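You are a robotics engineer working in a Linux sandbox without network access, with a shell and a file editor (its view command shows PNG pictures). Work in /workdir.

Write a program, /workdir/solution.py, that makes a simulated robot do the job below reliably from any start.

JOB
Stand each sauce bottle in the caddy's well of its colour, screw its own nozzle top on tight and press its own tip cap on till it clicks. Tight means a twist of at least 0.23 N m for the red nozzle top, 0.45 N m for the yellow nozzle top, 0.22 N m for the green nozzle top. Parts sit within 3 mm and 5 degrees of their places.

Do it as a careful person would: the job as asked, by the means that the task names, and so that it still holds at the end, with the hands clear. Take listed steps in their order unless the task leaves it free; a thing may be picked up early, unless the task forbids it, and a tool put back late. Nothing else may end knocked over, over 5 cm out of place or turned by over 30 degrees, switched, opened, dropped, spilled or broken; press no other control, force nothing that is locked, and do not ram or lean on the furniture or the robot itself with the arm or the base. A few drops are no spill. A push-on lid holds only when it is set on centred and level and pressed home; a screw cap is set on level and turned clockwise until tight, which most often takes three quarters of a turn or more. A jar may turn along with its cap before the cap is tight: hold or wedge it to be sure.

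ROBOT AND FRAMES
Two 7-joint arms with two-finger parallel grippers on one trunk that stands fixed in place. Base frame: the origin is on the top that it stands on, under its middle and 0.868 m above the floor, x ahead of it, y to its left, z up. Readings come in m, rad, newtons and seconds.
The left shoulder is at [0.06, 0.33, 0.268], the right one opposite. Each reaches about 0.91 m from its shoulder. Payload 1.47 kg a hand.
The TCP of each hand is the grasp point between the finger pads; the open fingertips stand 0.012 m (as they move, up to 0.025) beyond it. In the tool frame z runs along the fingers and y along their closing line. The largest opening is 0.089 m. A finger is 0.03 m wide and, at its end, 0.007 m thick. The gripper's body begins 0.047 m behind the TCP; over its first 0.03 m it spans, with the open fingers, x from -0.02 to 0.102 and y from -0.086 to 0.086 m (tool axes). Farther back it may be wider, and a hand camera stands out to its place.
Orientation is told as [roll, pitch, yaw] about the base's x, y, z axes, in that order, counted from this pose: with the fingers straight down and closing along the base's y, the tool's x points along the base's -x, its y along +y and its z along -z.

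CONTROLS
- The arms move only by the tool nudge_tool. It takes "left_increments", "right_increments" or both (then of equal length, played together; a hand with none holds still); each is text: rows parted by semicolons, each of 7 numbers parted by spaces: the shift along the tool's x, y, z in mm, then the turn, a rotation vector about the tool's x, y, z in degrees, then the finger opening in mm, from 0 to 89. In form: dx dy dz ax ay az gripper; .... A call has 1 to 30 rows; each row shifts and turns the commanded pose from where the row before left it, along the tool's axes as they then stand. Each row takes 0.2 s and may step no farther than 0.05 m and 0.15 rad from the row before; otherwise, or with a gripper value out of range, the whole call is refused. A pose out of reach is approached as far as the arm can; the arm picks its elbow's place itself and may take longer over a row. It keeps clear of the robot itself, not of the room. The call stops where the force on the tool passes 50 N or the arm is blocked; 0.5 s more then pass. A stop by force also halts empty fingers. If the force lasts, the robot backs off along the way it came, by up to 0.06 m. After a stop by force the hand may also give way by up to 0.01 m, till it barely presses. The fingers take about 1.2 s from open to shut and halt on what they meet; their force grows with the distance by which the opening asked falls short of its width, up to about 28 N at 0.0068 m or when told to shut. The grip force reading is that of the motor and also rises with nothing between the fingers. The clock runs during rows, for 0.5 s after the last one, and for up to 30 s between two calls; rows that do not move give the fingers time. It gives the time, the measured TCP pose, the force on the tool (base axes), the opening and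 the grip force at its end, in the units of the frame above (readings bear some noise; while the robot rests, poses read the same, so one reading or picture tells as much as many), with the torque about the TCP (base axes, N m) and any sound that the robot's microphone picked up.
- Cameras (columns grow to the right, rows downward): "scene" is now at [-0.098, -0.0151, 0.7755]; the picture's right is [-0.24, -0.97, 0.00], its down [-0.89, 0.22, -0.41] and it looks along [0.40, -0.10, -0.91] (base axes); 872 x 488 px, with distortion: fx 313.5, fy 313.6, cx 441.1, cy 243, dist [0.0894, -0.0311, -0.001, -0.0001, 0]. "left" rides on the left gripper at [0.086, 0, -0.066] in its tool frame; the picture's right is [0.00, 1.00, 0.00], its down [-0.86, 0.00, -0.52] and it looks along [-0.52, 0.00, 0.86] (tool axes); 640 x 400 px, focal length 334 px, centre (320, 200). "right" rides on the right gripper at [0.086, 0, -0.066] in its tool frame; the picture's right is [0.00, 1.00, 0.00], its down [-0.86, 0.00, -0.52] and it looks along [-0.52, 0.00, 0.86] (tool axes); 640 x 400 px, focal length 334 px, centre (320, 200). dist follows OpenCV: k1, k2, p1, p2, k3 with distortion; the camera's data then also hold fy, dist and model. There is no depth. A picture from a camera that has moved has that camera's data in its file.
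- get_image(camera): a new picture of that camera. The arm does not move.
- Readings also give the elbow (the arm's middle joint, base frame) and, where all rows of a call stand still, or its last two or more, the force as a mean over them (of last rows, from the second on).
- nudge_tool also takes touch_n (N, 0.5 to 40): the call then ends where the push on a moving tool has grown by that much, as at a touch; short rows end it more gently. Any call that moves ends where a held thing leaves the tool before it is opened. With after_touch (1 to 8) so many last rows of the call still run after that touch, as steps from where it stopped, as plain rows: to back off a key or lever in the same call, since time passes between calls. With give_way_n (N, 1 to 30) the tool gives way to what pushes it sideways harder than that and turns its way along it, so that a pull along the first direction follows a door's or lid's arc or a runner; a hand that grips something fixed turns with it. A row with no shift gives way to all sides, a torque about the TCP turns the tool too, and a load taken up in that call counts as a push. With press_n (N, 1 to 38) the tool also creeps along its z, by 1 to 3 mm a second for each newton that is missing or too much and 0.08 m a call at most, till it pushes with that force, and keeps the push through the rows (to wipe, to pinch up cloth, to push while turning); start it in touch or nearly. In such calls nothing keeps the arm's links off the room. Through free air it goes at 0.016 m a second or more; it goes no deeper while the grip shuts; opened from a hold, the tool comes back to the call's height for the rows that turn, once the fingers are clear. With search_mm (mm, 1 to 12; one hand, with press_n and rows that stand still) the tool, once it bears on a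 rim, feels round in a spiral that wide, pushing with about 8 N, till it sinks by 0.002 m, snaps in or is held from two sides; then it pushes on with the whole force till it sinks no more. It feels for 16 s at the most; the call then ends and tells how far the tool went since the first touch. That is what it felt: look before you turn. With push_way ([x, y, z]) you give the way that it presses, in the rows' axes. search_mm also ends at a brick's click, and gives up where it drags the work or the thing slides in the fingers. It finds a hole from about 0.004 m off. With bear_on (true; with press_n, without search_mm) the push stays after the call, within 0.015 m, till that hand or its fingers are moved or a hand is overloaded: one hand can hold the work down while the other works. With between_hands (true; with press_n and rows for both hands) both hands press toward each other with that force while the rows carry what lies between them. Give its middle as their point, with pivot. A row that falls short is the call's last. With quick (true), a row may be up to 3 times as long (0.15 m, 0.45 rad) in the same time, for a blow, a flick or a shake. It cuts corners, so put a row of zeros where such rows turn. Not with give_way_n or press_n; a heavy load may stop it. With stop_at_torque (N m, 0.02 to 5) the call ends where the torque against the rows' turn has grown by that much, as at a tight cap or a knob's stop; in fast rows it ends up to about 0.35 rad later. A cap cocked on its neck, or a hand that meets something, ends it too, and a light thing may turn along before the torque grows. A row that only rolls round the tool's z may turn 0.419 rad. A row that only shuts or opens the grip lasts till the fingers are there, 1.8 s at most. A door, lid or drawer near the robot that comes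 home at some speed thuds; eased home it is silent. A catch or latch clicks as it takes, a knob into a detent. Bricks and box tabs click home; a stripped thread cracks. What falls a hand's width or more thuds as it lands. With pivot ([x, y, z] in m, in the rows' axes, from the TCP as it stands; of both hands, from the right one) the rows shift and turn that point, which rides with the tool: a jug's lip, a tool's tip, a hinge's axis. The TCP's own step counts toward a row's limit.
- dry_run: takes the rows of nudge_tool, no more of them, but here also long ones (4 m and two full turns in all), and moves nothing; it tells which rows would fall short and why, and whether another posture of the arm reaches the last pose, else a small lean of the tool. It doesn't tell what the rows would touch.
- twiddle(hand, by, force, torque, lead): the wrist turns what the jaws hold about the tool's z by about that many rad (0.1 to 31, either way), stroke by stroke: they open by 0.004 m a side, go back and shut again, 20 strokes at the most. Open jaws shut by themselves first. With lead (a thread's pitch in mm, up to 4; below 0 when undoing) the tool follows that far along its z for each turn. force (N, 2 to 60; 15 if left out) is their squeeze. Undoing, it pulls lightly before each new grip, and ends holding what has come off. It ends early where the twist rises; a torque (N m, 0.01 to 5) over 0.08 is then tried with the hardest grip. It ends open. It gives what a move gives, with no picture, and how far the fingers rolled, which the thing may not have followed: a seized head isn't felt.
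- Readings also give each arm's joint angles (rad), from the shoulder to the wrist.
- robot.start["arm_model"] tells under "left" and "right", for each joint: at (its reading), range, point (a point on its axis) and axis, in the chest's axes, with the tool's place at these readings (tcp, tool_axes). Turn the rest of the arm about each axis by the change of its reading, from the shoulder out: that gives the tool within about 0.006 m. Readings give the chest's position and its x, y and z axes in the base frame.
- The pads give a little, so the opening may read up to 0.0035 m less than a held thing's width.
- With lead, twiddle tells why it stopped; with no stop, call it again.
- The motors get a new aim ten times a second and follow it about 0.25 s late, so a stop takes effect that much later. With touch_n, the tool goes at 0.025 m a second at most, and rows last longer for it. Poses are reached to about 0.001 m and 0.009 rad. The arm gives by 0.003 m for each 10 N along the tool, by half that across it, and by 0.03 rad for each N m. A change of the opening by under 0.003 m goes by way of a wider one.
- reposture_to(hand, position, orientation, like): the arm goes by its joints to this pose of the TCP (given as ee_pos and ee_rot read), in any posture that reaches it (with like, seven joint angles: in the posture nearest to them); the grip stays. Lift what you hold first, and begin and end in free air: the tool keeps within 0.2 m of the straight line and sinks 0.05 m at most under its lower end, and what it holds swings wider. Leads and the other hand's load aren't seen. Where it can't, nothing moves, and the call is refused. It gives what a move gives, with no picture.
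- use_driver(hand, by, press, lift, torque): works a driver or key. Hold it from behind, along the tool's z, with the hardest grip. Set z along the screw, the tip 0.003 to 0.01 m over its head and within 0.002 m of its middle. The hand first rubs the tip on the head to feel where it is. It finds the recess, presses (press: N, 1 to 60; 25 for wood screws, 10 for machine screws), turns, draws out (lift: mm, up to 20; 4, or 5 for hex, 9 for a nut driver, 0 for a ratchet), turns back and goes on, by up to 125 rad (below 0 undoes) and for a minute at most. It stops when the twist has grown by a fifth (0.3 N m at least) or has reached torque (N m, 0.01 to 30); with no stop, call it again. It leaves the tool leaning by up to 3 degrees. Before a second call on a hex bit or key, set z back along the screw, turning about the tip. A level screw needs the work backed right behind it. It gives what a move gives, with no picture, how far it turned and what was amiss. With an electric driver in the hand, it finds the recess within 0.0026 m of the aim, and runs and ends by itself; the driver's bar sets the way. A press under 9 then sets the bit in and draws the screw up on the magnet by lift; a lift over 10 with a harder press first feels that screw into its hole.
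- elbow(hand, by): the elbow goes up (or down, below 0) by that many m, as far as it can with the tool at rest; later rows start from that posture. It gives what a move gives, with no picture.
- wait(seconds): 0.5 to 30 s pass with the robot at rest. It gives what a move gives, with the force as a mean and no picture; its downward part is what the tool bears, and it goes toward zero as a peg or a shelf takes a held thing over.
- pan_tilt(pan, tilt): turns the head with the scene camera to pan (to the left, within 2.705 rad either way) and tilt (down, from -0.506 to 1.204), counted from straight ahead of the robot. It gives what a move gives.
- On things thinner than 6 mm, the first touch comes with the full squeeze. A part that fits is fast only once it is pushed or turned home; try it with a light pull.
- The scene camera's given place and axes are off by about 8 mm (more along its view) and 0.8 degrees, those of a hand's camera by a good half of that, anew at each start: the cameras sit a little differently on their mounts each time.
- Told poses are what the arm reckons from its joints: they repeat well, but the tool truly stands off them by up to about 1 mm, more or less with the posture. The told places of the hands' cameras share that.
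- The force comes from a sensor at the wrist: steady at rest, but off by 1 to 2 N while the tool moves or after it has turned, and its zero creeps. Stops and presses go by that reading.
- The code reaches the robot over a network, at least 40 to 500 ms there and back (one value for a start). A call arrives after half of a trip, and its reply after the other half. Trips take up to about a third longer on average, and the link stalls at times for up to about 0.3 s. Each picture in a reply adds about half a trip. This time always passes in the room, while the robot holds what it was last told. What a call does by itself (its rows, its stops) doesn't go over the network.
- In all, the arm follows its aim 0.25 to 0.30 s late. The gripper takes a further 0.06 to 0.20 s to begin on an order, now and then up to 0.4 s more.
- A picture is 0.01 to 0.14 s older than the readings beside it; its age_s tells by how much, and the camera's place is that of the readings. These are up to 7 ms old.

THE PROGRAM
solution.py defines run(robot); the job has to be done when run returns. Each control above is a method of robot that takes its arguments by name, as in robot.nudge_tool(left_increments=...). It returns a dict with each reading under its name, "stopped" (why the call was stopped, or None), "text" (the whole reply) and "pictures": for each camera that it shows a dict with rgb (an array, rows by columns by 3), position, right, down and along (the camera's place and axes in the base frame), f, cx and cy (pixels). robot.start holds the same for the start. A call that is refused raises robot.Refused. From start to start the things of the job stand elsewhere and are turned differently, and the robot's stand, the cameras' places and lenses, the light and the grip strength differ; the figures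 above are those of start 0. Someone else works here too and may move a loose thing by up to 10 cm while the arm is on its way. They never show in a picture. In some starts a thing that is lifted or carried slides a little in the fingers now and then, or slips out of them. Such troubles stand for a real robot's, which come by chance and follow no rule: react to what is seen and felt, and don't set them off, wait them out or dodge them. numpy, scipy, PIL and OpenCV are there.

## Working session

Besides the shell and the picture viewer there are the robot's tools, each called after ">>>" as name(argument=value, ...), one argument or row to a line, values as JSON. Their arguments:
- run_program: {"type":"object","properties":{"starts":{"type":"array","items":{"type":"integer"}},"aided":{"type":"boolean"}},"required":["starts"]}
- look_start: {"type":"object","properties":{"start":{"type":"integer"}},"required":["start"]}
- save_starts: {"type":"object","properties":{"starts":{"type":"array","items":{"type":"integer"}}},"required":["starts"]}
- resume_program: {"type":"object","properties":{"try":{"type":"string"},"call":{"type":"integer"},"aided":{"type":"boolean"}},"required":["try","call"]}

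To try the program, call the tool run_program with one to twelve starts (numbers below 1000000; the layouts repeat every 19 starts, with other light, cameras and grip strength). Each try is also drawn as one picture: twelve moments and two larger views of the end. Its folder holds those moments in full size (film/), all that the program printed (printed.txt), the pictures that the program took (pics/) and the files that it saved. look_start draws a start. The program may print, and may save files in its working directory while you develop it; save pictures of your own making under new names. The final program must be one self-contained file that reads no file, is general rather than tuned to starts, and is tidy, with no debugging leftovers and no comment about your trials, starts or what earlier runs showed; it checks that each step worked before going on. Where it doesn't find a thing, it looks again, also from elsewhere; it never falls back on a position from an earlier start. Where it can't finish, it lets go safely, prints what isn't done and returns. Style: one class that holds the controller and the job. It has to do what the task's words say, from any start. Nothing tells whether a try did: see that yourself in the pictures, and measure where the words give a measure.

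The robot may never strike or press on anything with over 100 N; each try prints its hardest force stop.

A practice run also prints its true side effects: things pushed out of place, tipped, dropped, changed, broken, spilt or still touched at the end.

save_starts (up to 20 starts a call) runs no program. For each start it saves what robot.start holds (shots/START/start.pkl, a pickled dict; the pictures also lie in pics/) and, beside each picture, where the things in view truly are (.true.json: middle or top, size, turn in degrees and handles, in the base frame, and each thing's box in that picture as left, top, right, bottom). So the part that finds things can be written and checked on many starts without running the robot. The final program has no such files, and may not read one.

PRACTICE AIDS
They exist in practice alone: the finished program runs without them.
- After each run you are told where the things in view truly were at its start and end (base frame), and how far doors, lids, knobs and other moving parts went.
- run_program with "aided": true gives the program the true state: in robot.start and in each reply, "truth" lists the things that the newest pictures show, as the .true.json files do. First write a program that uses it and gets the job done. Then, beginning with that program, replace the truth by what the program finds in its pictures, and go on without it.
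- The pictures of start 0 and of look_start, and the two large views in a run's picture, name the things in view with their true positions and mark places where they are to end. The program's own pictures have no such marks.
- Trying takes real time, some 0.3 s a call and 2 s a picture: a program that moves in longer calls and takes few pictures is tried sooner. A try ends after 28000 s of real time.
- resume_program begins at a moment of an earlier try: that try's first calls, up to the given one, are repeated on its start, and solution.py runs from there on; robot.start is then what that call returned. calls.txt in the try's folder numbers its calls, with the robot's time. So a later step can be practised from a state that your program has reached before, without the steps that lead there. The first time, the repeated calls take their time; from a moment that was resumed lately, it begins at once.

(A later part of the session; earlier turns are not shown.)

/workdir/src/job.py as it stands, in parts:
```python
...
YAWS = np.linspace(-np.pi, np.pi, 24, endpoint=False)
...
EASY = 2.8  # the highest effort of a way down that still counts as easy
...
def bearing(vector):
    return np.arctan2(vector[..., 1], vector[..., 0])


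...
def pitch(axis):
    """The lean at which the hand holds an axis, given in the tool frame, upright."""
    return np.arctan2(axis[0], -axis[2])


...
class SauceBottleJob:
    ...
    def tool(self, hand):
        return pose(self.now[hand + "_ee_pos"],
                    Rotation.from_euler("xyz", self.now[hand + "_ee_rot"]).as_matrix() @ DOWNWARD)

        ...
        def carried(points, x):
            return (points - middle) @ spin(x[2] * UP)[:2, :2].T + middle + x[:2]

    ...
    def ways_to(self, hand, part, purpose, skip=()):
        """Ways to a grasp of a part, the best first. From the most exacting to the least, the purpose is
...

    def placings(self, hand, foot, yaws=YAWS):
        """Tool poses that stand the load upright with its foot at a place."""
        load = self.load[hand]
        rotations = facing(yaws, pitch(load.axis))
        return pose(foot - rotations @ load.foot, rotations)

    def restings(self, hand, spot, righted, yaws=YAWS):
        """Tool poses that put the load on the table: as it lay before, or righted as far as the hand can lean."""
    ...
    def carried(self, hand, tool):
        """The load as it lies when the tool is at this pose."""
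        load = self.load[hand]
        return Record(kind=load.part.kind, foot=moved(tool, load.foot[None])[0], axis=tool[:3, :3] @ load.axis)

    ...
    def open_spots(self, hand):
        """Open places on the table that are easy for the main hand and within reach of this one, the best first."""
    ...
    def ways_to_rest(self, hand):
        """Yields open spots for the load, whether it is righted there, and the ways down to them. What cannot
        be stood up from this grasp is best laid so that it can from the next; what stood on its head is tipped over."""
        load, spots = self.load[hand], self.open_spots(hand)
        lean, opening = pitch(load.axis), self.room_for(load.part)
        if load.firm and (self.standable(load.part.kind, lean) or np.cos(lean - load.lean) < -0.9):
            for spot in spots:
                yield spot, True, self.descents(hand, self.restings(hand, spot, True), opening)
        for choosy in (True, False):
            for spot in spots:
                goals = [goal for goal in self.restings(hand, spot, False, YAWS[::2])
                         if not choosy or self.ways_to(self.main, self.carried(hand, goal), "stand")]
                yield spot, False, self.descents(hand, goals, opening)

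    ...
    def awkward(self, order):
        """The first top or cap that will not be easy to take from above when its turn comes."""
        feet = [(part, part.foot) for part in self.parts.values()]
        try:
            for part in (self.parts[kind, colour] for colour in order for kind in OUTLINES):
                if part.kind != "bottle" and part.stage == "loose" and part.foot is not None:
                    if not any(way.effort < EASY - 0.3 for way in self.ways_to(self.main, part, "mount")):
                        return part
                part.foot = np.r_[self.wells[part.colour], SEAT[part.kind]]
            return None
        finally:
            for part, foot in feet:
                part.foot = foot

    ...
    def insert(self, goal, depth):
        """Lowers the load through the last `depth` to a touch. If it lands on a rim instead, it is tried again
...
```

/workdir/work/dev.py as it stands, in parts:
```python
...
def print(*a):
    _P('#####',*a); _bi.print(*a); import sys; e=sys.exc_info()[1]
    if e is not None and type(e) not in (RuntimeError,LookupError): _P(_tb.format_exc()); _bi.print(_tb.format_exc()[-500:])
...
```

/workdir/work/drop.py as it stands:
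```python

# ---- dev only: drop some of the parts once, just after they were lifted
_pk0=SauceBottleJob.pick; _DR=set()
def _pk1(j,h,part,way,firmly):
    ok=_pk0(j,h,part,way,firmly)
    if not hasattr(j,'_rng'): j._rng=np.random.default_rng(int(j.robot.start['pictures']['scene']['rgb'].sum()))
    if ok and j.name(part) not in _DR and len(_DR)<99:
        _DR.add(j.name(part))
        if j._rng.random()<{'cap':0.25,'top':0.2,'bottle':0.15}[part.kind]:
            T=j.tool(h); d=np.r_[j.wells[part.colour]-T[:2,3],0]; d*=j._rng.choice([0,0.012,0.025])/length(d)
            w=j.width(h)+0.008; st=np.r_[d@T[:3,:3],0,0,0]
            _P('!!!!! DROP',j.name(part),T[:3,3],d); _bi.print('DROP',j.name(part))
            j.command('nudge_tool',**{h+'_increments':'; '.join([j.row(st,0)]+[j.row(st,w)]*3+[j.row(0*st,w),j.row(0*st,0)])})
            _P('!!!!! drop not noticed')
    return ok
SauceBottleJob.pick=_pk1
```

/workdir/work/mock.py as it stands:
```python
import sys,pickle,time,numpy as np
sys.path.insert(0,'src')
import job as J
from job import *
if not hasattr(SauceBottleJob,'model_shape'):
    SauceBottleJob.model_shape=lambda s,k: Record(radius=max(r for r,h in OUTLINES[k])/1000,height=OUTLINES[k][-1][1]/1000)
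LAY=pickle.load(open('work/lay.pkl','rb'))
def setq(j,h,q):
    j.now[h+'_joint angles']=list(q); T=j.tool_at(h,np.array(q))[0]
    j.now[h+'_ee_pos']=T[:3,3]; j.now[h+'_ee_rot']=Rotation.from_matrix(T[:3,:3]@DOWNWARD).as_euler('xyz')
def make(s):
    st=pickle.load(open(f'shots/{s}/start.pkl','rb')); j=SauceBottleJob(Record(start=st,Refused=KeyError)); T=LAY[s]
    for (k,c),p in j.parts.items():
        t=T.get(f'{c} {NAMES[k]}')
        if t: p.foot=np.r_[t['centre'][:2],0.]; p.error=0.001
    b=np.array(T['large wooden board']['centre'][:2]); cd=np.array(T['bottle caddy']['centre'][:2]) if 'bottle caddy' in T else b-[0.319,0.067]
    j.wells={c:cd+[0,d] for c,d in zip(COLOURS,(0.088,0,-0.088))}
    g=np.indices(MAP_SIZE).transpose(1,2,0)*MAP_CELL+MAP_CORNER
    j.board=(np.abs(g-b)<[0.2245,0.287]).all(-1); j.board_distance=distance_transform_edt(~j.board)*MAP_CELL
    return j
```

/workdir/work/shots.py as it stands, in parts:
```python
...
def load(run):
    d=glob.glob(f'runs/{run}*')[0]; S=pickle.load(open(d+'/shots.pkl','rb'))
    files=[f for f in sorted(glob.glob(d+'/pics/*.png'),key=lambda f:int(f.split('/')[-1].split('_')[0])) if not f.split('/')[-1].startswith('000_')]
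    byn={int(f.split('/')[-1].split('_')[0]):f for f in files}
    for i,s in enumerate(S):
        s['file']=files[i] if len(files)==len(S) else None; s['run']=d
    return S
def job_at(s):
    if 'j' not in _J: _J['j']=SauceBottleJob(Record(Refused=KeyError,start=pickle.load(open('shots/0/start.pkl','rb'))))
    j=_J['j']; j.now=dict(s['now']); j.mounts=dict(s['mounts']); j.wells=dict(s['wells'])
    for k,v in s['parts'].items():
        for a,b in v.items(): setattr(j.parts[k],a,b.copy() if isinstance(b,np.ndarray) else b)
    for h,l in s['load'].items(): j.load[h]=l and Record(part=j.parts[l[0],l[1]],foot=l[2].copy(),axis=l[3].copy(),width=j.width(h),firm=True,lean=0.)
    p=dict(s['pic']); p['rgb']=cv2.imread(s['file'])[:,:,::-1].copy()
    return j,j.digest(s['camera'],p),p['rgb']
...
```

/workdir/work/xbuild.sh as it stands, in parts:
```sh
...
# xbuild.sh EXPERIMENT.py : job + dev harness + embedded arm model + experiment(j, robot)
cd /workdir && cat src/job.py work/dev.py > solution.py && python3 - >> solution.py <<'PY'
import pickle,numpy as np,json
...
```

```bash
cd /workdir && cat > work/t27.py <<'E'
import sys; sys.path.insert(0,'work')
from shots import *
S=load('028_start48'); s=[x for x in S if x['n']>419][0]; j,v,im=job_at(s); j.board_distance=make(10).board_distance
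l=j.load['right']; l.lean=pitch(j.tool('right')[2,:3])
for spot in j.open_spots('right')[:4]:
    print(spot,[(int(np.degrees(bearing(c.axis))),len(w),w and round(float(min(x.effort for x in w)),1)) for g in j.restings('right',spot,False,YAWS[::2]) for c in [j.carried('right',g)] for w in [j.ways_to('right',c,'stand')]])
E
python work/t27.py
```

```text
[0.3  0.03 0.  ] [(-180, 9, 1.3), (-150, 7, 1.9), (-120, 3, 5.8), (-90, 0, []), (-60, 3, 4.4), (-30, 0, []), (0, 0, []), (29, 0, []), (59, 0, []), (90, 6, 0.8), (119, 5, 0.9), (149, 9, 1.1)]
[0.3  0.09 0.  ] [(-180, 6, 1.2), (-150, 6, 1.7), (-120, 3, 3.5), (-90, 3, 1.7), (-60, 0, []), (-30, 0, []), (0, 0, []), (29, 6, 2.8), (59, 6, 1.0), (90, 4, 0.8), (119, 5, 1.2), (149, 6, 1.6)]
[0.24 0.05 0.  ] [(-180, 6, 1.3), (-150, 6, 1.8), (-120, 6, 1.9), (-90, 4, 4.6), (-60, 4, 1.9), (-30, 12, 1.5), (0, 6, 1.5), (29, 9, 1.6), (59, 5, 0.8), (90, 6, 0.8), (119, 6, 2.7), (149, 9, 1.0)]
[0.24 0.11 0.  ] [(-180, 8, 1.2), (-150, 4, 1.5), (-120, 7, 2.0), (-90, 2, 1.9), (-60, 11, 1.3), (-30, 11, 1.4), (0, 5, 1.6), (29, 8, 0.9), (59, 6, 0.8), (90, 5, 1.3), (119, 0, []), (149, 0, [])]
```

```bash
cd /workdir && python - <<'E'
s=open('src/job.py').read()
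def rep(a,b):
    global s
    assert s.count(a)==1,(s.count(a),a); s=s.replace(a,b)
rep('''if not choosy or self.ways_to(self.main, self.carried(hand, goal), "stand")]''','''if not choosy or self.handy(self.carried(hand, goal), "stand")]''')
rep('''                if part.kind != "bottle" and part.stage == "loose" and part.foot is not None:
                    if not any(way.effort < EASY - 0.3 for way in self.ways_to(self.main, part, "mount")):
                        return part
''','''                if part.kind != "bottle" and part.foot is not None and not self.handy(part, "mount"):
                    return part
''')
rep('''    def placings(self''','''    def handy(self, part, purpose):
        """Whether the main hand has an easy way to a part, with some to spare."""
        return any(way.effort < EASY - 0.3 for way in self.ways_to(self.main, part, purpose))

    def placings(self''')
open('src/job.py','w').write(s)
E
cat src/job.py work/dev.py work/drop.py work/drop2.py > solution.py && python -m py_compile solution.py && cp src/job.py work/job_v7.py
```

```text
(no output)
```

>>> run_program(
  starts=[76,77,78,79,56,62,48,83,84,85,87,88],
  aided=true,
)

```text
start 76: the program ran to its end; ended at 2072 s after 1101 calls; force stops 0; side effects: none; picture: runs/029_start76/film.png
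truly, at the start (base frame, m): red sauce bottle middle [0.213, -0.375, 0.073], turned -3.0 degrees; yellow sauce bottle middle [0.273, 0.143, 0.073], turned -67.0 degrees; green sauce bottle middle [0.169, 0.016, 0.073], turned 105.0 degrees; red nozzle top middle [0.144, 0.151, 0.025], turned 10.0 degrees; red tip cap middle [0.245, -0.539, 0.011], turned -161.0 degrees; yellow nozzle top middle [0.107, -0.455, 0.025], turned 124.0 degrees; yellow tip cap middle [0.209, 0.278, 0.011], turned 6.0 degrees; green nozzle top middle [0.3, -0.592, 0.025], turned 170.0 degrees; green tip cap middle [0.291, -0.485, 0.011], turned -85.0 degrees; fork middle [0.448, -0.084, 0.022], turned 20.0 degrees; fork middle [0.54, 0.029, 0.025], turned 68.0 degrees; fork middle [0.591, 0.048, 0.022], turned 144.0 degrees; large wooden board middle [0.554, -0.113, 0.006], turned -90.0 degrees; fork middle [0.608, -0.075, 0.022], turned -34.0 degrees; slotted spoon middle [0.48, -0.197, 0.022], turned -105.0 degrees; spoon middle [0.628, -0.122, 0.018], turned -15.0 degrees
truly, at the end (base frame, m): red sauce bottle middle [0.235, -0.092, 0.08], turned 104.0 degrees; yellow sauce bottle middle [0.237, -0.178, 0.08], turned -15.0 degrees; green sauce bottle middle [0.236, -0.267, 0.08], turned -7.0 degrees; red nozzle top middle [0.235, -0.092, 0.162], turned 0.0 degrees; red tip cap middle [0.235, -0.092, 0.182], turned -101.0 degrees; yellow nozzle top middle [0.237, -0.178, 0.162], turned 168.0 degrees; yellow tip cap middle [0.237, -0.178, 0.182], turned -9.0 degrees; green nozzle top middle [0.236, -0.267, 0.162], turned -128.0 degrees; green tip cap middle [0.236, -0.267, 0.182], turned -75.0 degrees
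Trouble: the yellow tip cap slipped out.
DROP at seat green sauce bottle
Trouble: the green sauce bottle slipped out.
The green nozzle top took a twist of 0.38 N m.
The yellow nozzle top took a twist of 0.71 N m.
DROP at seat yellow tip cap
Trouble: the yellow tip cap slipped out.
The red nozzle top took a twist of 0.41 N m.
All done.

start 77: the program ran to its end; ended at 1240 s after 720 calls; force stops 0; side effects: none; picture: runs/029_start77/film.png
truly, at the start (base frame, m): red sauce bottle middle [0.287, -0.527, 0.073], turned -177.0 degrees; yellow sauce bottle middle [0.149, -0.213, 0.073], turned -26.0 degrees; green sauce bottle middle [0.132, -0.1, 0.073], turned -77.0 degrees; red nozzle top middle [0.343, 0.089, 0.025], turned -171.0 degrees; red tip cap middle [0.222, -0.603, 0.011], turned -177.0 degrees; yellow nozzle top middle [0.076, -0.495, 0.025], turned -19.0 degrees; yellow tip cap middle [0.34, -0.135, 0.011], turned 16.0 degrees; green nozzle top middle [0.166, -0.39, 0.025], turned -112.0 degrees; green tip cap middle [0.282, -0.635, 0.011], turned -56.0 degrees; fork middle [0.59, -0.121, 0.025], turned 68.0 degrees; fork middle [0.641, -0.102, 0.022], turned 144.0 degrees; fork middle [0.498, -0.234, 0.022], turned 20.0 degrees
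truly, at the end (base frame, m): red sauce bottle middle [0.286, -0.241, 0.08], turned -99.0 degrees; yellow sauce bottle middle [0.285, -0.33, 0.08], turned 16.0 degrees; green sauce bottle middle [0.286, -0.418, 0.08], turned -115.0 degrees; red nozzle top middle [0.286, -0.241, 0.162], turned -176.0 degrees; red tip cap middle [0.286, -0.241, 0.182], turned -132.0 degrees; yellow nozzle top middle [0.285, -0.33, 0.162], turned 6.0 degrees; yellow tip cap middle [0.285, -0.33, 0.182], turned 16.0 degrees; green nozzle top middle [0.286, -0.418, 0.162], turned -86.0 degrees; green tip cap middle [0.286, -0.418, 0.182], turned -41.0 degrees
DROP at seat green nozzle top
Trouble: the green nozzle top slipped out.
The green nozzle top took a twist of 0.41 N m.
SLIDE yellow sauce bottle
Trouble: the yellow sauce bottle slid in the fingers.
The yellow nozzle top took a twist of 0.72 N m.
The red nozzle top took a twist of 0.39 N m.
All done.

start 78: the program ran to its end; ended at 1590 s after 904 calls; force stops 0; side effects: none; picture: runs/029_start78/film.png
truly, at the start (base frame, m): red sauce bottle middle [0.229, -0.536, 0.073], turned 1.0 degrees; yellow sauce bottle middle [0.304, -0.12, 0.073], turned 103.0 degrees; green sauce bottle middle [0.224, 0.094, 0.073], turned -13.0 degrees; red nozzle top middle [0.226, -0.084, 0.025], turned -29.0 degrees; red tip cap middle [0.274, -0.627, 0.011], turned 2.0 degrees; yellow nozzle top middle [0.178, -0.405, 0.025], turned 32.0 degrees; yellow tip cap middle [0.18, -0.267, 0.011], turned 34.0 degrees; green nozzle top middle [0.232, -0.736, 0.025], turned -9.0 degrees; green tip cap middle [0.049, -0.573, 0.011], turned 171.0 degrees; fork middle [0.59, -0.121, 0.025], turned 68.0 degrees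; fork middle [0.641, -0.102, 0.022], turned 144.0 degrees; fork middle [0.498, -0.234, 0.022], turned 20.0 degrees; large wooden board middle [0.605, -0.263, 0.006], turned -90.0 degrees; fork middle [0.658, -0.225, 0.022], turned -34.0 degrees; slotted spoon middle [0.53, -0.347, 0.022], turned -105.0 degrees; spoon middle [0.678, -0.272, 0.018], turned -15.0 degrees
truly, at the end (base frame, m): red sauce bottle middle [0.286, -0.243, 0.08], turned 132.0 degrees; yellow sauce bottle middle [0.286, -0.33, 0.08], turned 41.0 degrees; green sauce bottle middle [0.286, -0.418, 0.08], turned -84.0 degrees; red nozzle top middle [0.286, -0.243, 0.162], turned 43.0 degrees; red tip cap middle [0.286, -0.243, 0.182], turned 51.0 degrees; yellow nozzle top middle [0.286, -0.33, 0.162], turned 38.0 degrees; yellow tip cap middle [0.286, -0.33, 0.182], turned -11.0 degrees; green nozzle top middle [0.286, -0.418, 0.162], turned -115.0 degrees; green tip cap middle [0.286, -0.418, 0.182], turned -86.0 degrees
Trouble: no free way for the left arm.
Trouble: no free way for the left arm.
The green nozzle top took a twist of 0.38 N m.
DROP at seat green tip cap
Trouble: the green tip cap slipped out.
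The yellow nozzle top took a twist of 0.73 N m.
DROP at seat red nozzle top
Trouble: the red nozzle top slipped out.
The red nozzle top took a twist of 0.40 N m.
All done.

start 79: the program ran to its end; ended at 2147 s after 1413 calls; force stops 0; side effects: green sauce tip on the floor; picture: runs/029_start79/film.png
truly, at the start (base frame, m): red sauce bottle middle [0.171, -0.195, 0.073], turned -44.0 degrees; yellow sauce bottle middle [0.184, -0.095, 0.073], turned -169.0 degrees; green sauce bottle middle [0.179, 0.121, 0.073], turned 158.0 degrees; red nozzle top middle [0.226, 0.036, 0.025], turned -90.0 degrees; red tip cap middle [0.175, -0.444, 0.011], turned -179.0 degrees; yellow nozzle top middle [0.218, -0.384, 0.025], turned -8.0 degrees; yellow tip cap middle [0.099, -0.086, 0.011], turned 97.0 degrees; green nozzle top middle [0.258, -0.457, 0.025], turned 104.0 degrees; green tip cap middle [0.353, -0.349, 0.011], turned -90.0 degrees; fork middle [0.498, -0.084, 0.022], turned 20.0 degrees; fork middle [0.59, 0.029, 0.025], turned 68.0 degrees; fork middle [0.641, 0.048, 0.022], turned 144.0 degrees; large wooden board middle [0.604, -0.113, 0.006], turned -90.0 degrees; fork middle [0.658, -0.075, 0.022], turned -34.0 degrees; slotted spoon middle [0.53, -0.197, 0.022], turned -105.0 degrees; spoon middle [0.678, -0.122, 0.018], turned -15.0 degrees
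truly, at the end (base frame, m): red sauce bottle middle [0.297, -0.102, 0.082], turned -47.0 degrees; yellow sauce bottle middle [0.285, -0.178, 0.08], turned -170.0 degrees; green sauce bottle middle [0.285, -0.268, 0.08], turned 103.0 degrees; red nozzle top middle [0.226, 0.036, 0.025], turned -90.0 degrees; red tip cap middle [0.175, -0.444, 0.011], turned -179.0 degrees; yellow nozzle top middle [0.285, -0.178, 0.162], turned -1.0 degrees; yellow tip cap middle [0.285, -0.178, 0.182], turned 52.0 degrees; green nozzle top middle [0.285, -0.268, 0.162], turned -153.0 degrees; green tip cap middle [0.247, -0.786, -0.86], turned -18.0 degrees
Trouble: the green tip cap slipped out.
Trouble: the green tip cap was not found.
SLIDE green sauce bottle
Trouble: the green sauce bottle slid in the fingers.
The green nozzle top took a twist of 0.36 N m.
Trouble: the green tip cap was not found.
The yellow nozzle top took a twist of 0.68 N m.
DROP at seat red sauce bottle
Trouble: the red sauce bottle slipped out.
Trouble: the right hand met something on its way down.
Trouble: the red sauce bottle was not found.
Trouble: the green tip cap was not found.
Trouble: the right hand met something on its way down.
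Trouble: the red sauce bottle was not found.
Not done: red sauce bottle, red nozzle top, red tip cap, green tip cap.

start 56: the program ran to its end; ended at 942 s after 548 calls; force stops 0; side effects: none; picture: runs/029_start56/film.png
truly, at the start (base frame, m): red sauce bottle middle [0.261, -0.545, 0.073], turned -25.0 degrees; yellow sauce bottle middle [0.321, -0.088, 0.073], turned -80.0 degrees; green sauce bottle middle [0.233, -0.116, 0.073], turned -116.0 degrees; red nozzle top middle [0.261, 0.086, 0.025], turned 9.0 degrees; red tip cap middle [0.323, -0.654, 0.011], turned -157.0 degrees; yellow nozzle top middle [0.171, -0.406, 0.025], turned 143.0 degrees; yellow tip cap middle [0.336, 0.021, 0.011], turned 62.0 degrees; green nozzle top middle [0.258, -0.668, 0.025], turned -97.0 degrees; green tip cap middle [0.358, -0.703, 0.011], turned 14.0 degrees; fork middle [0.59, -0.121, 0.025], turned 68.0 degrees; fork middle [0.498, -0.234, 0.022], turned 20.0 degrees; fork middle [0.641, -0.102, 0.022], turned 144.0 degrees; large wooden board middle [0.604, -0.263, 0.006], turned -90.0 degrees; fork middle [0.658, -0.225, 0.022], turned -34.0 degrees; slotted spoon middle [0.53, -0.347, 0.022], turned -105.0 degrees; bottle caddy middle [0.285, -0.33, 0.026], turned -90.0 degrees
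truly, at the end (base frame, m): red sauce bottle middle [0.286, -0.242, 0.08], turned 52.0 degrees; yellow sauce bottle middle [0.287, -0.33, 0.08], turned 11.0 degrees; green sauce bottle middle [0.287, -0.419, 0.08], turned -173.0 degrees; red nozzle top middle [0.286, -0.242, 0.162], turned 63.0 degrees; red tip cap middle [0.286, -0.242, 0.182], turned -136.0 degrees; yellow nozzle top middle [0.287, -0.33, 0.162], turned 139.0 degrees; yellow tip cap middle [0.287, -0.33, 0.182], turned 61.0 degrees; green nozzle top middle [0.287, -0.419, 0.162], turned -58.0 degrees; green tip cap middle [0.287, -0.419, 0.182], turned 29.0 degrees
The green nozzle top took a twist of 0.38 N m.
DROP yellow sauce bottle
Trouble: the yellow sauce bottle slipped out.
The yellow nozzle top took a twist of 0.73 N m.
The red nozzle top took a twist of 0.39 N m.
DROP red tip cap
Trouble: the red tip cap slipped out.
All done.

start 62: the program ran to its end; ended at 1200 s after 571 calls; force stops 0; side effects: none; picture: runs/029_start62/film.png
truly, at the start (base frame, m): red sauce bottle middle [0.136, -0.185, 0.073], turned 6.0 degrees; yellow sauce bottle middle [0.318, 0.096, 0.073], turned -12.0 degrees; green sauce bottle middle [0.161, 0.13, 0.073], turned 33.0 degrees; red nozzle top middle [0.188, -0.058, 0.025], turned 81.0 degrees; red tip cap middle [0.167, -0.314, 0.011], turned 45.0 degrees; yellow nozzle top middle [0.213, -0.569, 0.025], turned 37.0 degrees; yellow tip cap middle [0.201, -0.264, 0.011], turned 7.0 degrees; green nozzle top middle [0.273, -0.705, 0.025], turned 123.0 degrees; green tip cap middle [0.265, -0.448, 0.011], turned 140.0 degrees; fork middle [0.498, -0.134, 0.022], turned 20.0 degrees; bottle caddy middle [0.285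, -0.23, 0.026], turned -90.0 degrees; fork middle [0.59, -0.021, 0.025], turned 68.0 degrees; fork middle [0.641, -0.002, 0.022], turned 144.0 degrees; slotted spoon middle [0.53, -0.247, 0.022], turned -105.0 degrees; large wooden board middle [0.605, -0.163, 0.006], turned -90.0 degrees; fork middle [0.658, -0.125, 0.022], turned -34.0 degrees
truly, at the end (base frame, m): red sauce bottle middle [0.286, -0.141, 0.08], turned 22.0 degrees; yellow sauce bottle middle [0.286, -0.228, 0.08], turned 6.0 degrees; green sauce bottle middle [0.287, -0.316, 0.08], turned -10.0 degrees; red nozzle top middle [0.286, -0.141, 0.162], turned 76.0 degrees; red tip cap middle [0.286, -0.141, 0.182], turned -4.0 degrees; yellow nozzle top middle [0.286, -0.228, 0.162], turned 94.0 degrees; yellow tip cap middle [0.286, -0.228, 0.182], turned -33.0 degrees; green nozzle top middle [0.287, -0.316, 0.162], turned 105.0 degrees; green tip cap middle [0.287, -0.316, 0.182], turned 157.0 degrees
DROP red tip cap
Trouble: the red tip cap slipped out.
The green nozzle top took a twist of 0.36 N m.
DROP yellow nozzle top
Trouble: the yellow nozzle top slipped out.
The yellow nozzle top took a twist of 0.75 N m.
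The red nozzle top took a twist of 0.41 N m.
All done.

start 48: the program ran to its end; ended at 964 s after 544 calls; force stops 0; side effects: none; picture: runs/029_start48/film.png
truly, at the start (base frame, m): red sauce bottle middle [0.178, -0.214, 0.073], turned -51.0 degrees; yellow sauce bottle middle [0.134, -0.032, 0.073], turned -131.0 degrees; green sauce bottle middle [0.232, -0.025, 0.073], turned 20.0 degrees; red nozzle top middle [0.316, -0.03, 0.025], turned 36.0 degrees; red tip cap middle [0.295, -0.541, 0.011], turned -97.0 degrees; yellow nozzle top middle [0.147, -0.623, 0.025], turned 160.0 degrees; yellow tip cap middle [0.163, 0.065, 0.011], turned -145.0 degrees; green nozzle top middle [0.391, -0.527, 0.025], turned -61.0 degrees; green tip cap middle [0.211, -0.336, 0.011], turned -75.0 degrees; fork middle [0.498, -0.134, 0.022], turned 20.0 degrees; fork middle [0.59, -0.021, 0.025], turned 68.0 degrees; fork middle [0.641, -0.002, 0.022], turned 144.0 degrees; large wooden board middle [0.604, -0.163, 0.006], turned -90.0 degrees; slotted spoon middle [0.53, -0.247, 0.022], turned -105.0 degrees; fork middle [0.658, -0.125, 0.022], turned -34.0 degrees; bottle caddy middle [0.285, -0.23, 0.026], turned -90.0 degrees
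truly, at the end (base frame, m): red sauce bottle middle [0.285, -0.142, 0.08], turned -54.0 degrees; yellow sauce bottle middle [0.285, -0.23, 0.08], turned -155.0 degrees; green sauce bottle middle [0.285, -0.317, 0.08], turned 59.0 degrees; red nozzle top middle [0.285, -0.142, 0.162], turned -143.0 degrees; red tip cap middle [0.285, -0.142, 0.182], turned -23.0 degrees; yellow nozzle top middle [0.285, -0.23, 0.162], turned -124.0 degrees; yellow tip cap middle [0.285, -0.23, 0.182], turned -160.0 degrees; green nozzle top middle [0.285, -0.317, 0.162], turned -104.0 degrees; green tip cap middle [0.285, -0.317, 0.182], turned -106.0 degrees
The green nozzle top took a twist of 0.37 N m.
The yellow nozzle top took a twist of 0.72 N m.
DROP red nozzle top
Trouble: the red nozzle top slipped out.
The red nozzle top took a twist of 0.40 N m.
All done.

start 83: the program ran to its end; ended at 949 s after 510 calls; force stops 0; side effects: none; picture: runs/029_start83/film.png
truly, at the start (base frame, m): red sauce bottle middle [0.333, -0.523, 0.073], turned -81.0 degrees; yellow sauce bottle middle [0.081, -0.077, 0.073], turned 15.0 degrees; green sauce bottle middle [0.19, -0.09, 0.073], turned -179.0 degrees; red nozzle top middle [0.286, -0.116, 0.025], turned -48.0 degrees; red tip cap middle [0.177, -0.418, 0.011], turned -24.0 degrees; yellow nozzle top middle [0.132, -0.747, 0.025], turned -53.0 degrees; yellow tip cap middle [0.216, 0.032, 0.011], turned -136.0 degrees; green nozzle top middle [0.183, -0.591, 0.025], turned 167.0 degrees; green tip cap middle [0.264, -0.592, 0.011], turned -174.0 degrees; fork middle [0.59, -0.121, 0.025], turned 68.0 degrees; fork middle [0.498, -0.234, 0.022], turned 20.0 degrees; fork middle [0.641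, -0.102, 0.022], turned 144.0 degrees; large wooden board middle [0.605, -0.263, 0.006], turned -90.0 degrees; fork middle [0.658, -0.225, 0.022], turned -34.0 degrees; slotted spoon middle [0.53, -0.347, 0.022], turned -105.0 degrees; bottle caddy middle [0.285, -0.33, 0.026], turned -90.0 degrees
truly, at the end (base frame, m): red sauce bottle middle [0.284, -0.241, 0.08], turned -137.0 degrees; yellow sauce bottle middle [0.286, -0.33, 0.08], turned -60.0 degrees; green sauce bottle middle [0.285, -0.419, 0.08], turned 99.0 degrees; red nozzle top middle [0.284, -0.241, 0.162], turned 12.0 degrees; red tip cap middle [0.284, -0.241, 0.182], turned 7.0 degrees; yellow nozzle top middle [0.286, -0.33, 0.162], turned 20.0 degrees; yellow tip cap middle [0.286, -0.33, 0.182], turned 165.0 degrees; green nozzle top middle [0.285, -0.419, 0.162], turned -117.0 degrees; green tip cap middle [0.285, -0.419, 0.182], turned -158.0 degrees
The green nozzle top took a twist of 0.38 N m.
The yellow nozzle top took a twist of 0.72 N m.
DROP red nozzle top
Trouble: the red nozzle top slipped out.
The red nozzle top took a twist of 0.41 N m.
All done.

start 84: the program ran to its end; ended at 1405 s after 761 calls; force stops 0; side effects: none; picture: runs/029_start84/film.png
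truly, at the start (base frame, m): red sauce bottle middle [0.307, -0.461, 0.073], turned -93.0 degrees; yellow sauce bottle middle [0.288, -0.049, 0.073], turned 116.0 degrees; green sauce bottle middle [0.187, -0.216, 0.073], turned -26.0 degrees; red nozzle top middle [0.087, 0.064, 0.025], turned 10.0 degrees; red tip cap middle [0.249, -0.546, 0.011], turned 124.0 degrees; yellow nozzle top middle [0.337, -0.6, 0.025], turned -18.0 degrees; yellow tip cap middle [0.192, -0.126, 0.011], turned -151.0 degrees; green nozzle top middle [0.182, -0.329, 0.025], turned 21.0 degrees; green tip cap middle [0.191, -0.44, 0.011], turned -35.0 degrees; fork middle [0.59, -0.071, 0.025], turned 68.0 degrees; fork middle [0.498, -0.184, 0.022], turned 20.0 degrees; fork middle [0.641, -0.052, 0.022], turned 144.0 degrees; large wooden board middle [0.605, -0.213, 0.006], turned -90.0 degrees; fork middle [0.658, -0.175, 0.022], turned -34.0 degrees; slotted spoon middle [0.53, -0.297, 0.022], turned -105.0 degrees; bottle caddy middle [0.285, -0.28, 0.026], turned -90.0 degrees
truly, at the end (base frame, m): red sauce bottle middle [0.283, -0.191, 0.08], turned 7.0 degrees; yellow sauce bottle middle [0.285, -0.279, 0.08], turned 125.0 degrees; green sauce bottle middle [0.286, -0.366, 0.08], turned 7.0 degrees; red nozzle top middle [0.283, -0.191, 0.162], turned 55.0 degrees; red tip cap middle [0.283, -0.191, 0.182], turned 168.0 degrees; yellow nozzle top middle [0.285, -0.279, 0.162], turned -29.0 degrees; yellow tip cap middle [0.285, -0.279, 0.182], turned -155.0 degrees; green nozzle top middle [0.286, -0.366, 0.162], turned -40.0 degrees; green tip cap middle [0.286, -0.366, 0.182], turned 41.0 degrees
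DROP green tip cap
Trouble: the green tip cap slipped out.
DROP yellow tip cap
Trouble: the yellow tip cap slipped out.
Trouble: the yellow tip cap slipped out.
The green nozzle top took a twist of 0.38 N m.
The yellow nozzle top took a twist of 0.69 N m.
The red nozzle top took a twist of 0.40 N m.
All done.

start 85: the program ran to its end; ended at 1191 s after 676 calls; force stops 0; side effects: none; picture: runs/029_start85/film.png
truly, at the start (base frame, m): red sauce bottle middle [0.31, -0.425, 0.073], turned -98.0 degrees; yellow sauce bottle middle [0.07, -0.12, 0.073], turned 79.0 degrees; green sauce bottle middle [0.16, -0.153, 0.073], turned -96.0 degrees; red nozzle top middle [0.132, 0.068, 0.025], turned -57.0 degrees; red tip cap middle [0.368, -0.547, 0.011], turned -102.0 degrees; yellow nozzle top middle [0.144, -0.239, 0.025], turned -45.0 degrees; yellow tip cap middle [0.176, -0.059, 0.011], turned -140.0 degrees; green nozzle top middle [0.297, -0.636, 0.025], turned 66.0 degrees; green tip cap middle [0.176, -0.37, 0.011], turned 174.0 degrees; fork middle [0.498, -0.134, 0.022], turned 20.0 degrees; fork middle [0.59, -0.021, 0.025], turned 68.0 degrees; fork middle [0.641, -0.002, 0.022], turned 144.0 degrees; large wooden board middle [0.605, -0.163, 0.006], turned -90.0 degrees; slotted spoon middle [0.53, -0.247, 0.022], turned -105.0 degrees; fork middle [0.658, -0.125, 0.022], turned -34.0 degrees; bottle caddy middle [0.285, -0.23, 0.026], turned -90.0 degrees
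truly, at the end (base frame, m): red sauce bottle middle [0.287, -0.141, 0.08], turned -18.0 degrees; yellow sauce bottle middle [0.283, -0.228, 0.08], turned 75.0 degrees; green sauce bottle middle [0.286, -0.316, 0.08], turned -86.0 degrees; red nozzle top middle [0.287, -0.141, 0.162], turned -13.0 degrees; red tip cap middle [0.287, -0.141, 0.182], turned -41.0 degrees; yellow nozzle top middle [0.283, -0.228, 0.162], turned 30.0 degrees; yellow tip cap middle [0.283, -0.228, 0.182], turned 58.0 degrees; green nozzle top middle [0.286, -0.316, 0.162], turned 69.0 degrees; green tip cap middle [0.286, -0.316, 0.182], turned -160.0 degrees
DROP green tip cap
Trouble: the green tip cap slipped out.
The green nozzle top took a twist of 0.38 N m.
The yellow nozzle top took a twist of 0.72 N m.
DROP yellow tip cap
Trouble: the yellow tip cap slipped out.
Trouble: the yellow tip cap slipped out.
The red nozzle top took a twist of 0.38 N m.
All done.

start 87: the program ran to its end; ended at 1271 s after 745 calls; force stops 0; side effects: none; picture: runs/029_start87/film.png
truly, at the start (base frame, m): red sauce bottle middle [0.171, -0.207, 0.073], turned 134.0 degrees; yellow sauce bottle middle [0.148, -0.118, 0.073], turned 71.0 degrees; green sauce bottle middle [0.331, 0.064, 0.073], turned 104.0 degrees; red nozzle top middle [0.233, 0.037, 0.025], turned 164.0 degrees; red tip cap middle [0.188, -0.524, 0.011], turned -21.0 degrees; yellow nozzle top middle [0.259, -0.685, 0.025], turned -136.0 degrees; yellow tip cap middle [0.233, 0.185, 0.011], turned 52.0 degrees; green nozzle top middle [0.309, -0.504, 0.025], turned -151.0 degrees; fork middle [0.498, -0.134, 0.022], turned 20.0 degrees; bottle caddy middle [0.285, -0.23, 0.026], turned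 -90.0 degrees; fork middle [0.59, -0.021, 0.025], turned 68.0 degrees; slotted spoon middle [0.53, -0.247, 0.022], turned -105.0 degrees; large wooden board middle [0.604, -0.163, 0.006], turned -90.0 degrees; fork middle [0.641, -0.002, 0.022], turned 144.0 degrees; fork middle [0.658, -0.125, 0.022], turned -34.0 degrees; spoon middle [0.678, -0.172, 0.018], turned -15.0 degrees
truly, at the end (base frame, m): red sauce bottle middle [0.286, -0.142, 0.08], turned 145.0 degrees; yellow sauce bottle middle [0.178, -0.227, 0.047], turned 112.0 degrees; green sauce bottle middle [0.287, -0.317, 0.08], turned 127.0 degrees; red nozzle top middle [0.286, -0.142, 0.162], turned 150.0 degrees; red tip cap middle [0.286, -0.142, 0.182], turned 37.0 degrees; yellow nozzle top middle [0.259, -0.685, 0.025], turned -136.0 degrees; yellow tip cap middle [0.233, 0.185, 0.011], turned 52.0 degrees; green nozzle top middle [0.287, -0.317, 0.162], turned -93.0 degrees; green tip cap middle [0.287, -0.317, 0.182], turned 71.0 degrees
The green nozzle top took a twist of 0.38 N m.
DROP yellow sauce bottle
Trouble: the yellow sauce bottle slipped out.
Trouble: the yellow sauce bottle was not found.
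Trouble: the left hand met something on its way down.
The red nozzle top took a twist of 0.38 N m.
Trouble: the yellow sauce bottle was not found.
Not done: yellow sauce bottle, yellow nozzle top, yellow tip cap.

start 88: the program ran to its end; ended at 1187 s after 641 calls; force stops 0; side effects: none; picture: runs/029_start88/film.png
truly, at the start (base frame, m): red sauce bottle middle [0.327, -0.437, 0.073], turned -108.0 degrees; yellow sauce bottle middle [0.328, -0.015, 0.073], turned 87.0 degrees; green sauce bottle middle [0.149, -0.265, 0.073], turned -78.0 degrees; red nozzle top middle [0.146, 0.069, 0.025], turned 61.0 degrees; red tip cap middle [0.345, -0.515, 0.011], turned -174.0 degrees; yellow nozzle top middle [0.168, -0.339, 0.025], turned -94.0 degrees; yellow tip cap middle [0.296, 0.087, 0.011], turned 17.0 degrees; green nozzle top middle [0.208, -0.457, 0.025], turned -28.0 degrees; fork middle [0.59, -0.021, 0.025], turned 68.0 degrees; fork middle [0.641, -0.002, 0.022], turned 144.0 degrees; slotted spoon middle [0.53, -0.247, 0.022], turned -105.0 degrees; fork middle [0.498, -0.134, 0.022], turned 20.0 degrees; bottle caddy middle [0.285, -0.23, 0.026], turned -90.0 degrees; fork middle [0.658, -0.125, 0.022], turned -34.0 degrees; large wooden board middle [0.605, -0.163, 0.006], turned -90.0 degrees; spoon middle [0.678, -0.172, 0.018], turned -15.0 degrees
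truly, at the end (base frame, m): red sauce bottle middle [0.286, -0.142, 0.08], turned -47.0 degrees; yellow sauce bottle middle [0.284, -0.231, 0.08], turned -87.0 degrees; green sauce bottle middle [0.287, -0.319, 0.08], turned 76.0 degrees; red nozzle top middle [0.286, -0.142, 0.162], turned 37.0 degrees; red tip cap middle [0.286, -0.142, 0.182], turned -115.0 degrees; yellow nozzle top middle [0.284, -0.231, 0.162], turned -23.0 degrees; yellow tip cap middle [0.284, -0.231, 0.182], turned 3.0 degrees; green nozzle top middle [0.287, -0.319, 0.162], turned -149.0 degrees; green tip cap middle [0.287, -0.319, 0.182], turned 4.0 degrees
Trouble: the green nozzle top slipped out.
DROP green sauce bottle
Trouble: the green sauce bottle slipped out.
The green nozzle top took a twist of 0.36 N m.
The yellow nozzle top took a twist of 0.70 N m.
DROP red nozzle top
Trouble: the red nozzle top slipped out.
The red nozzle top took a twist of 0.40 N m.
All done.
```

```bash
cd /workdir; python work/slips.py | sed -n '/029_/,$p'; for s in 76 79 88; do echo "=== $s"; grep -n -m1 -B8 'slipped out' runs/029_start$s/out.txt | cut -c1-330; done
```

```text
runs/029_start76 14
   slide yellow tip cap lean -0.45 call 141 +17s [ 5.  0. 22.]->[23. 21. 36.] 17r [73.2, -0.2, 153.0, 0.2, 0.0, -0.1] g0 touch_n
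   SLIP yellow tip cap lean -0.449 [ 5.  0. 22.]   141 [252.2|418] r 17r [73.2, -0.2, 153.0, 0.2, 0.0, -0.1] g0 touch_n
   slide yellow nozzle top lean 0.00 call 590 +8s [1. 0. 0.]->[ 1.  0. -5.] repost dq=0.076
runs/029_start77 12
   slide yellow sauce bottle lean -0.60 call 436 +10s [19.  0. 29.]->[45.  1. 69.] 2r [-13.8, 0.0, -20.1, 0.0, 0.0, 0.0] g0 
   slide yellow sauce bottle lean -0.20 call 459 +6s [ 7.  0. 34.]->[ 9.  0. 39.] repost dq=0.014
runs/029_start78 13
   slide green sauce bottle lean -0.01 call 103 +3s [ 1.  0. 36.]->[ 1.  0. 39.] repost dq=0.021
   slide green sauce bottle lean -0.01 call 106 +7s [ 2.  0. 38.]->[ 2.  0. 42.] repost dq=0.022
runs/029_start79 11
   SLIP green tip cap lean -0.452 [ 6.  0. 21.]   83 [127.0|244] r 17r [73.7, 0.3, 152.9, -0.1, 0.1, 0.1] g0 touch_n=5
runs/029_start83 11
   slide green sauce bottle lean -0.20 call 88 +7s [ 6. -1. 35.]->[ 8.  0. 38.] repost dq=0.004
   slide red tip cap lean 0.00 call 493 +9s [ 0.  0. 18.]->[ 0.  0. 21.] repost dq=0.049
runs/029_start84 19
   SLIP yellow tip cap lean -0.308 [ 2.  0. 23.]   269 [478.7|916] r repost dq=0.020 -> [0.1591, 0.0936, 0.2095] [0.878
   slide red nozzle top lean 0.01 call 660 +3s [1. 0. 1.]->[ 1.  0. -2.] repost dq=0.024
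runs/029_start85 17
   SLIP yellow tip cap lean 0.199 [-2.  0. 19.]   430 [752.6|1742] r 18r [-34.1, -0.8, 166.6, 0.1, -0.2, 0.0] g0 touch
runs/029_start88 15
   SLIP green nozzle top lean -0.604 [-2.  0.  8.]   46 [73.8|127] r 17r [95.7, -0.1, 140.5, 0.1, -0.2, -0.1] g0 touch_n=
{('cap', True): 117, ('bottle', False): 152, ('top', False): 243, ('cap', False): 259, ('bottle', True): 51, ('top', True): 72}
=== 76
131-  134 [232.3|373] r 1r [0.0, 0.0, 0.0, 0.0, 0.0, 0.0] g0  -> [0.2139, 0.2783, 0.0325] [0.0, -0.45, -3.137] F[0.1, -0.1, 0.1] T[0.0, 0.02, 0.0] w0.0168 q[0.99, 0.94, 0.3, 1.27, 0.2, 1.14, 1.09] 
132-  135 [234.8|378] r 8r [-80.5, 0.0, -166.6, 0.0, 0.0, 0.0] g0  -> [0.2139, 0.2777, 0.2176] [-0.004, -0.449, -3.136] F[0.5, -0.4, -0.2] T[0.06, 0.09, -0.02] w0.0168 q[0.98, 0.75, 0.32, 1.06, 0.21, 1.51, 1.21]  INHAND [5, 0, 22] tilt 0
133-== set_down right (call 135, cpu 28)
134-  136 [238.6|386] r repost dq=0.027 -> [0.5248, -0.2523, 0.2133] [-0.053, -0.473, 2.719] F[0.1, 0.1, -0.1] T[-0.02, 0.03, 0.01] w0.0168 q[-0.14, 0.35, 0.21, 1.64, 0.2, 1.56, 0.46]  INHAND [5, 0, 22] tilt 3
135-  137 [241.6|393] r repost dq=0.073 -> [0.2126, -0.6596, 0.217] [0.004, -0.45, 2.095] F[0.1, 0.3, 0.1] T[-0.08, 0.04, 0.03] w0.0168 q[-1.05, 0.03, -0.07, 2.01, -0.03, 1.55, -0.06]  INHAND [5, 0, 22] tilt 0
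136-  140 pic right
137-     seen right rb 0.94 e2.9 [ 0  1 -1]; rc 1.00 e2.6 [-1  0 -1]; yb 0.65 e5.4 [-1  1 -1]; yt 1.00 e2.6 [-1  1  0]; gb 0.97 e2.8 [ 0  0 -1]; gt 0.99 e2.2 [-1  2  0]; gc 1.00 e3.2 [-1  1 -1]
138-  141 [252.2|418] r 17r [73.2, -0.2, 153.0, 0.2, 0.0, -0.1] g0 touch_n=5 -> [0.2132, -0.659, 0.0502] [0.004, -0.449, 2.094] F[-0.4, 0.0, 0.0] T[0.0, -0.04, -0.02] w0.0 q[-1.11, 0.29, -0.0, 2.21, -0.04, 1.09, -0.04] STOP stopped in row 17 (right hand): the held thing left the tool; the commanded pose is now the measured one I
139:##### Trouble: the yellow tip cap slipped out.
=== 79
84-  76 [114.7|216] r 2r [-0.4, 0.3, 0.4, 0.0, 0.0, 0.0] g36  -> [0.2876, -0.3788, 0.0324] [-0.007, -0.45, 2.358] F[0.0, 0.1, 0.0] T[-0.01, -0.01, 0.0] w0.0356 q[-0.29, -0.04, -0.07, 2.73, 0.24, 0.87, 0.23] 
85-  77 [116.1|219] r 1r [0.0, 0.0, 0.0, 0.0, 0.0, 0.0] g0  -> [0.2876, -0.3788, 0.0324] [-0.007, -0.45, 2.358] F[-0.1, 0.3, 0.0] T[-0.04, -0.03, 0.01] w0.0168 q[-0.29, -0.03, -0.07, 2.73, 0.24, 0.87, 0.23] 
86-  78 [119.0|225] r 8r [-80.5, -1.2, -166.6, 0.0, 0.0, 0.0] g0  -> [0.288, -0.3771, 0.2166] [-0.007, -0.452, 2.36] F[0.0, 0.4, 0.0] T[-0.05, -0.01, 0.01] w0.0168 q[-0.31, -0.46, -0.07, 2.5, 0.15, 1.52, 0.38]  INHAND [6, 0, 21] tilt 0
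87-== set_down right (call 78, cpu 30)
88-  79 [121.0|230] r repost dq=0.012 -> [0.2124, -0.5543, 0.2171] [-0.003, -0.452, 2.094] F[0.0, 0.5, -0.3] T[-0.06, 0.0, 0.01] w0.0168 q[-0.97, -0.27, -0.02, 2.33, 0.02, 1.53, 0.05]  INHAND [7, 0, 21] tilt 0
89-  82 pic right
90-     seen right rb 0.99 e2.9 [-2  2 -1]; rt 0.99 e3.8 [3 1 0]; rc 1.00 e2.7 [ 0  0 -1]; yb 1.00 e5.6 [ 2  2 -1]; yt 0.97 e2.2 [-2  0  0]; yc 1.00 e5.6 [ 4  3 -1]; gb 0.87 e6.9 [ 3  3 -1]; gt 0.96 e2.4 [ 0 -3  0]
91-  83 [127.0|244] r 17r [73.7, 0.3, 152.9, -0.1, 0.1, 0.1] g0 touch_n=5 -> [0.2121, -0.5537, 0.1367] [-0.003, -0.452, 2.096] F[-0.3, -0.1, -0.4] T[0.04, -0.03, -0.02] w0.0 q[-0.96, -0.16, -0.04, 2.47, 0.02, 1.28, 0.04] STOP stopped in row 9 (right hand): the held thing left the tool; the commanded pose is now the measured one 
92:##### Trouble: the green tip cap slipped out.
=== 88
46-  40 [63.8|110] r 1r [0.0, 0.0, 0.0, 0.0, 0.0, 0.0] g0  -> [0.21, -0.462, 0.0309] [-0.004, -0.605, 1.574] F[0.0, 0.0, 0.1] T[0.02, 0.01, 0.0] w0.0428 q[-1.09, -0.02, 0.07, 2.77, 0.38, 0.96, 0.24] 
47-  41 [66.1|114] r 8r [-105.2, -0.6, -152.2, 0.0, 0.0, 0.0] g0  -> [0.2103, -0.4617, 0.2156] [-0.003, -0.604, 1.573] F[0.0, 0.1, -0.3] T[0.01, -0.01, -0.01] w0.0428 q[-1.13, -0.5, 0.05, 2.56, 0.29, 1.63, 0.41]  INHAND [-2, 0, 8] tilt 0
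48-== set_down right (call 41, cpu 15)
49-  42 [67.7|117] r repost dq=0.035 -> [0.2114, -0.556, 0.216] [0.002, -0.597, 1.829] F[-0.1, -0.1, -0.2] T[0.05, -0.01, -0.03] w0.0428 q[-1.1, -0.15, 0.01, 2.25, 0.12, 1.64, 0.19]  INHAND [-1, 0, 8] tilt 1
50-  45 pic right
51-     gauge [12.8  -0.   28.48] pitch -34.7 agree 0.22 score 0.37 green nozzle top: err [0.  0.9 0.1] true [0.21, -0.551, 0.21] tilt 1
52-     seen right rb 0.91 e2.7 [ 2  3 -1]; yb 1.00 e3.3 [-3  1 -1]; yt 1.00 e2.8 [1 0 0]; yc 0.77 e8.9 [-1 -2 -1]; gc 1.00 e2.4 [ 3 -1 -1]
53-  46 [73.8|127] r 17r [95.7, -0.1, 140.5, 0.1, -0.2, -0.1] g0 touch_n=5 -> [0.2113, -0.5549, 0.1583] [0.002, -0.599, 1.829] F[0.4, -0.2, 0.1] T[0.02, 0.04, 0.02] w0.0 q[-1.09, -0.08, 0.0, 2.34, 0.12, 1.46, 0.17] STOP stopped in row 7 (right hand): the held thing left the tool; the commanded pose is now the measured one heard:
54:##### Trouble: the green nozzle top slipped out.
```

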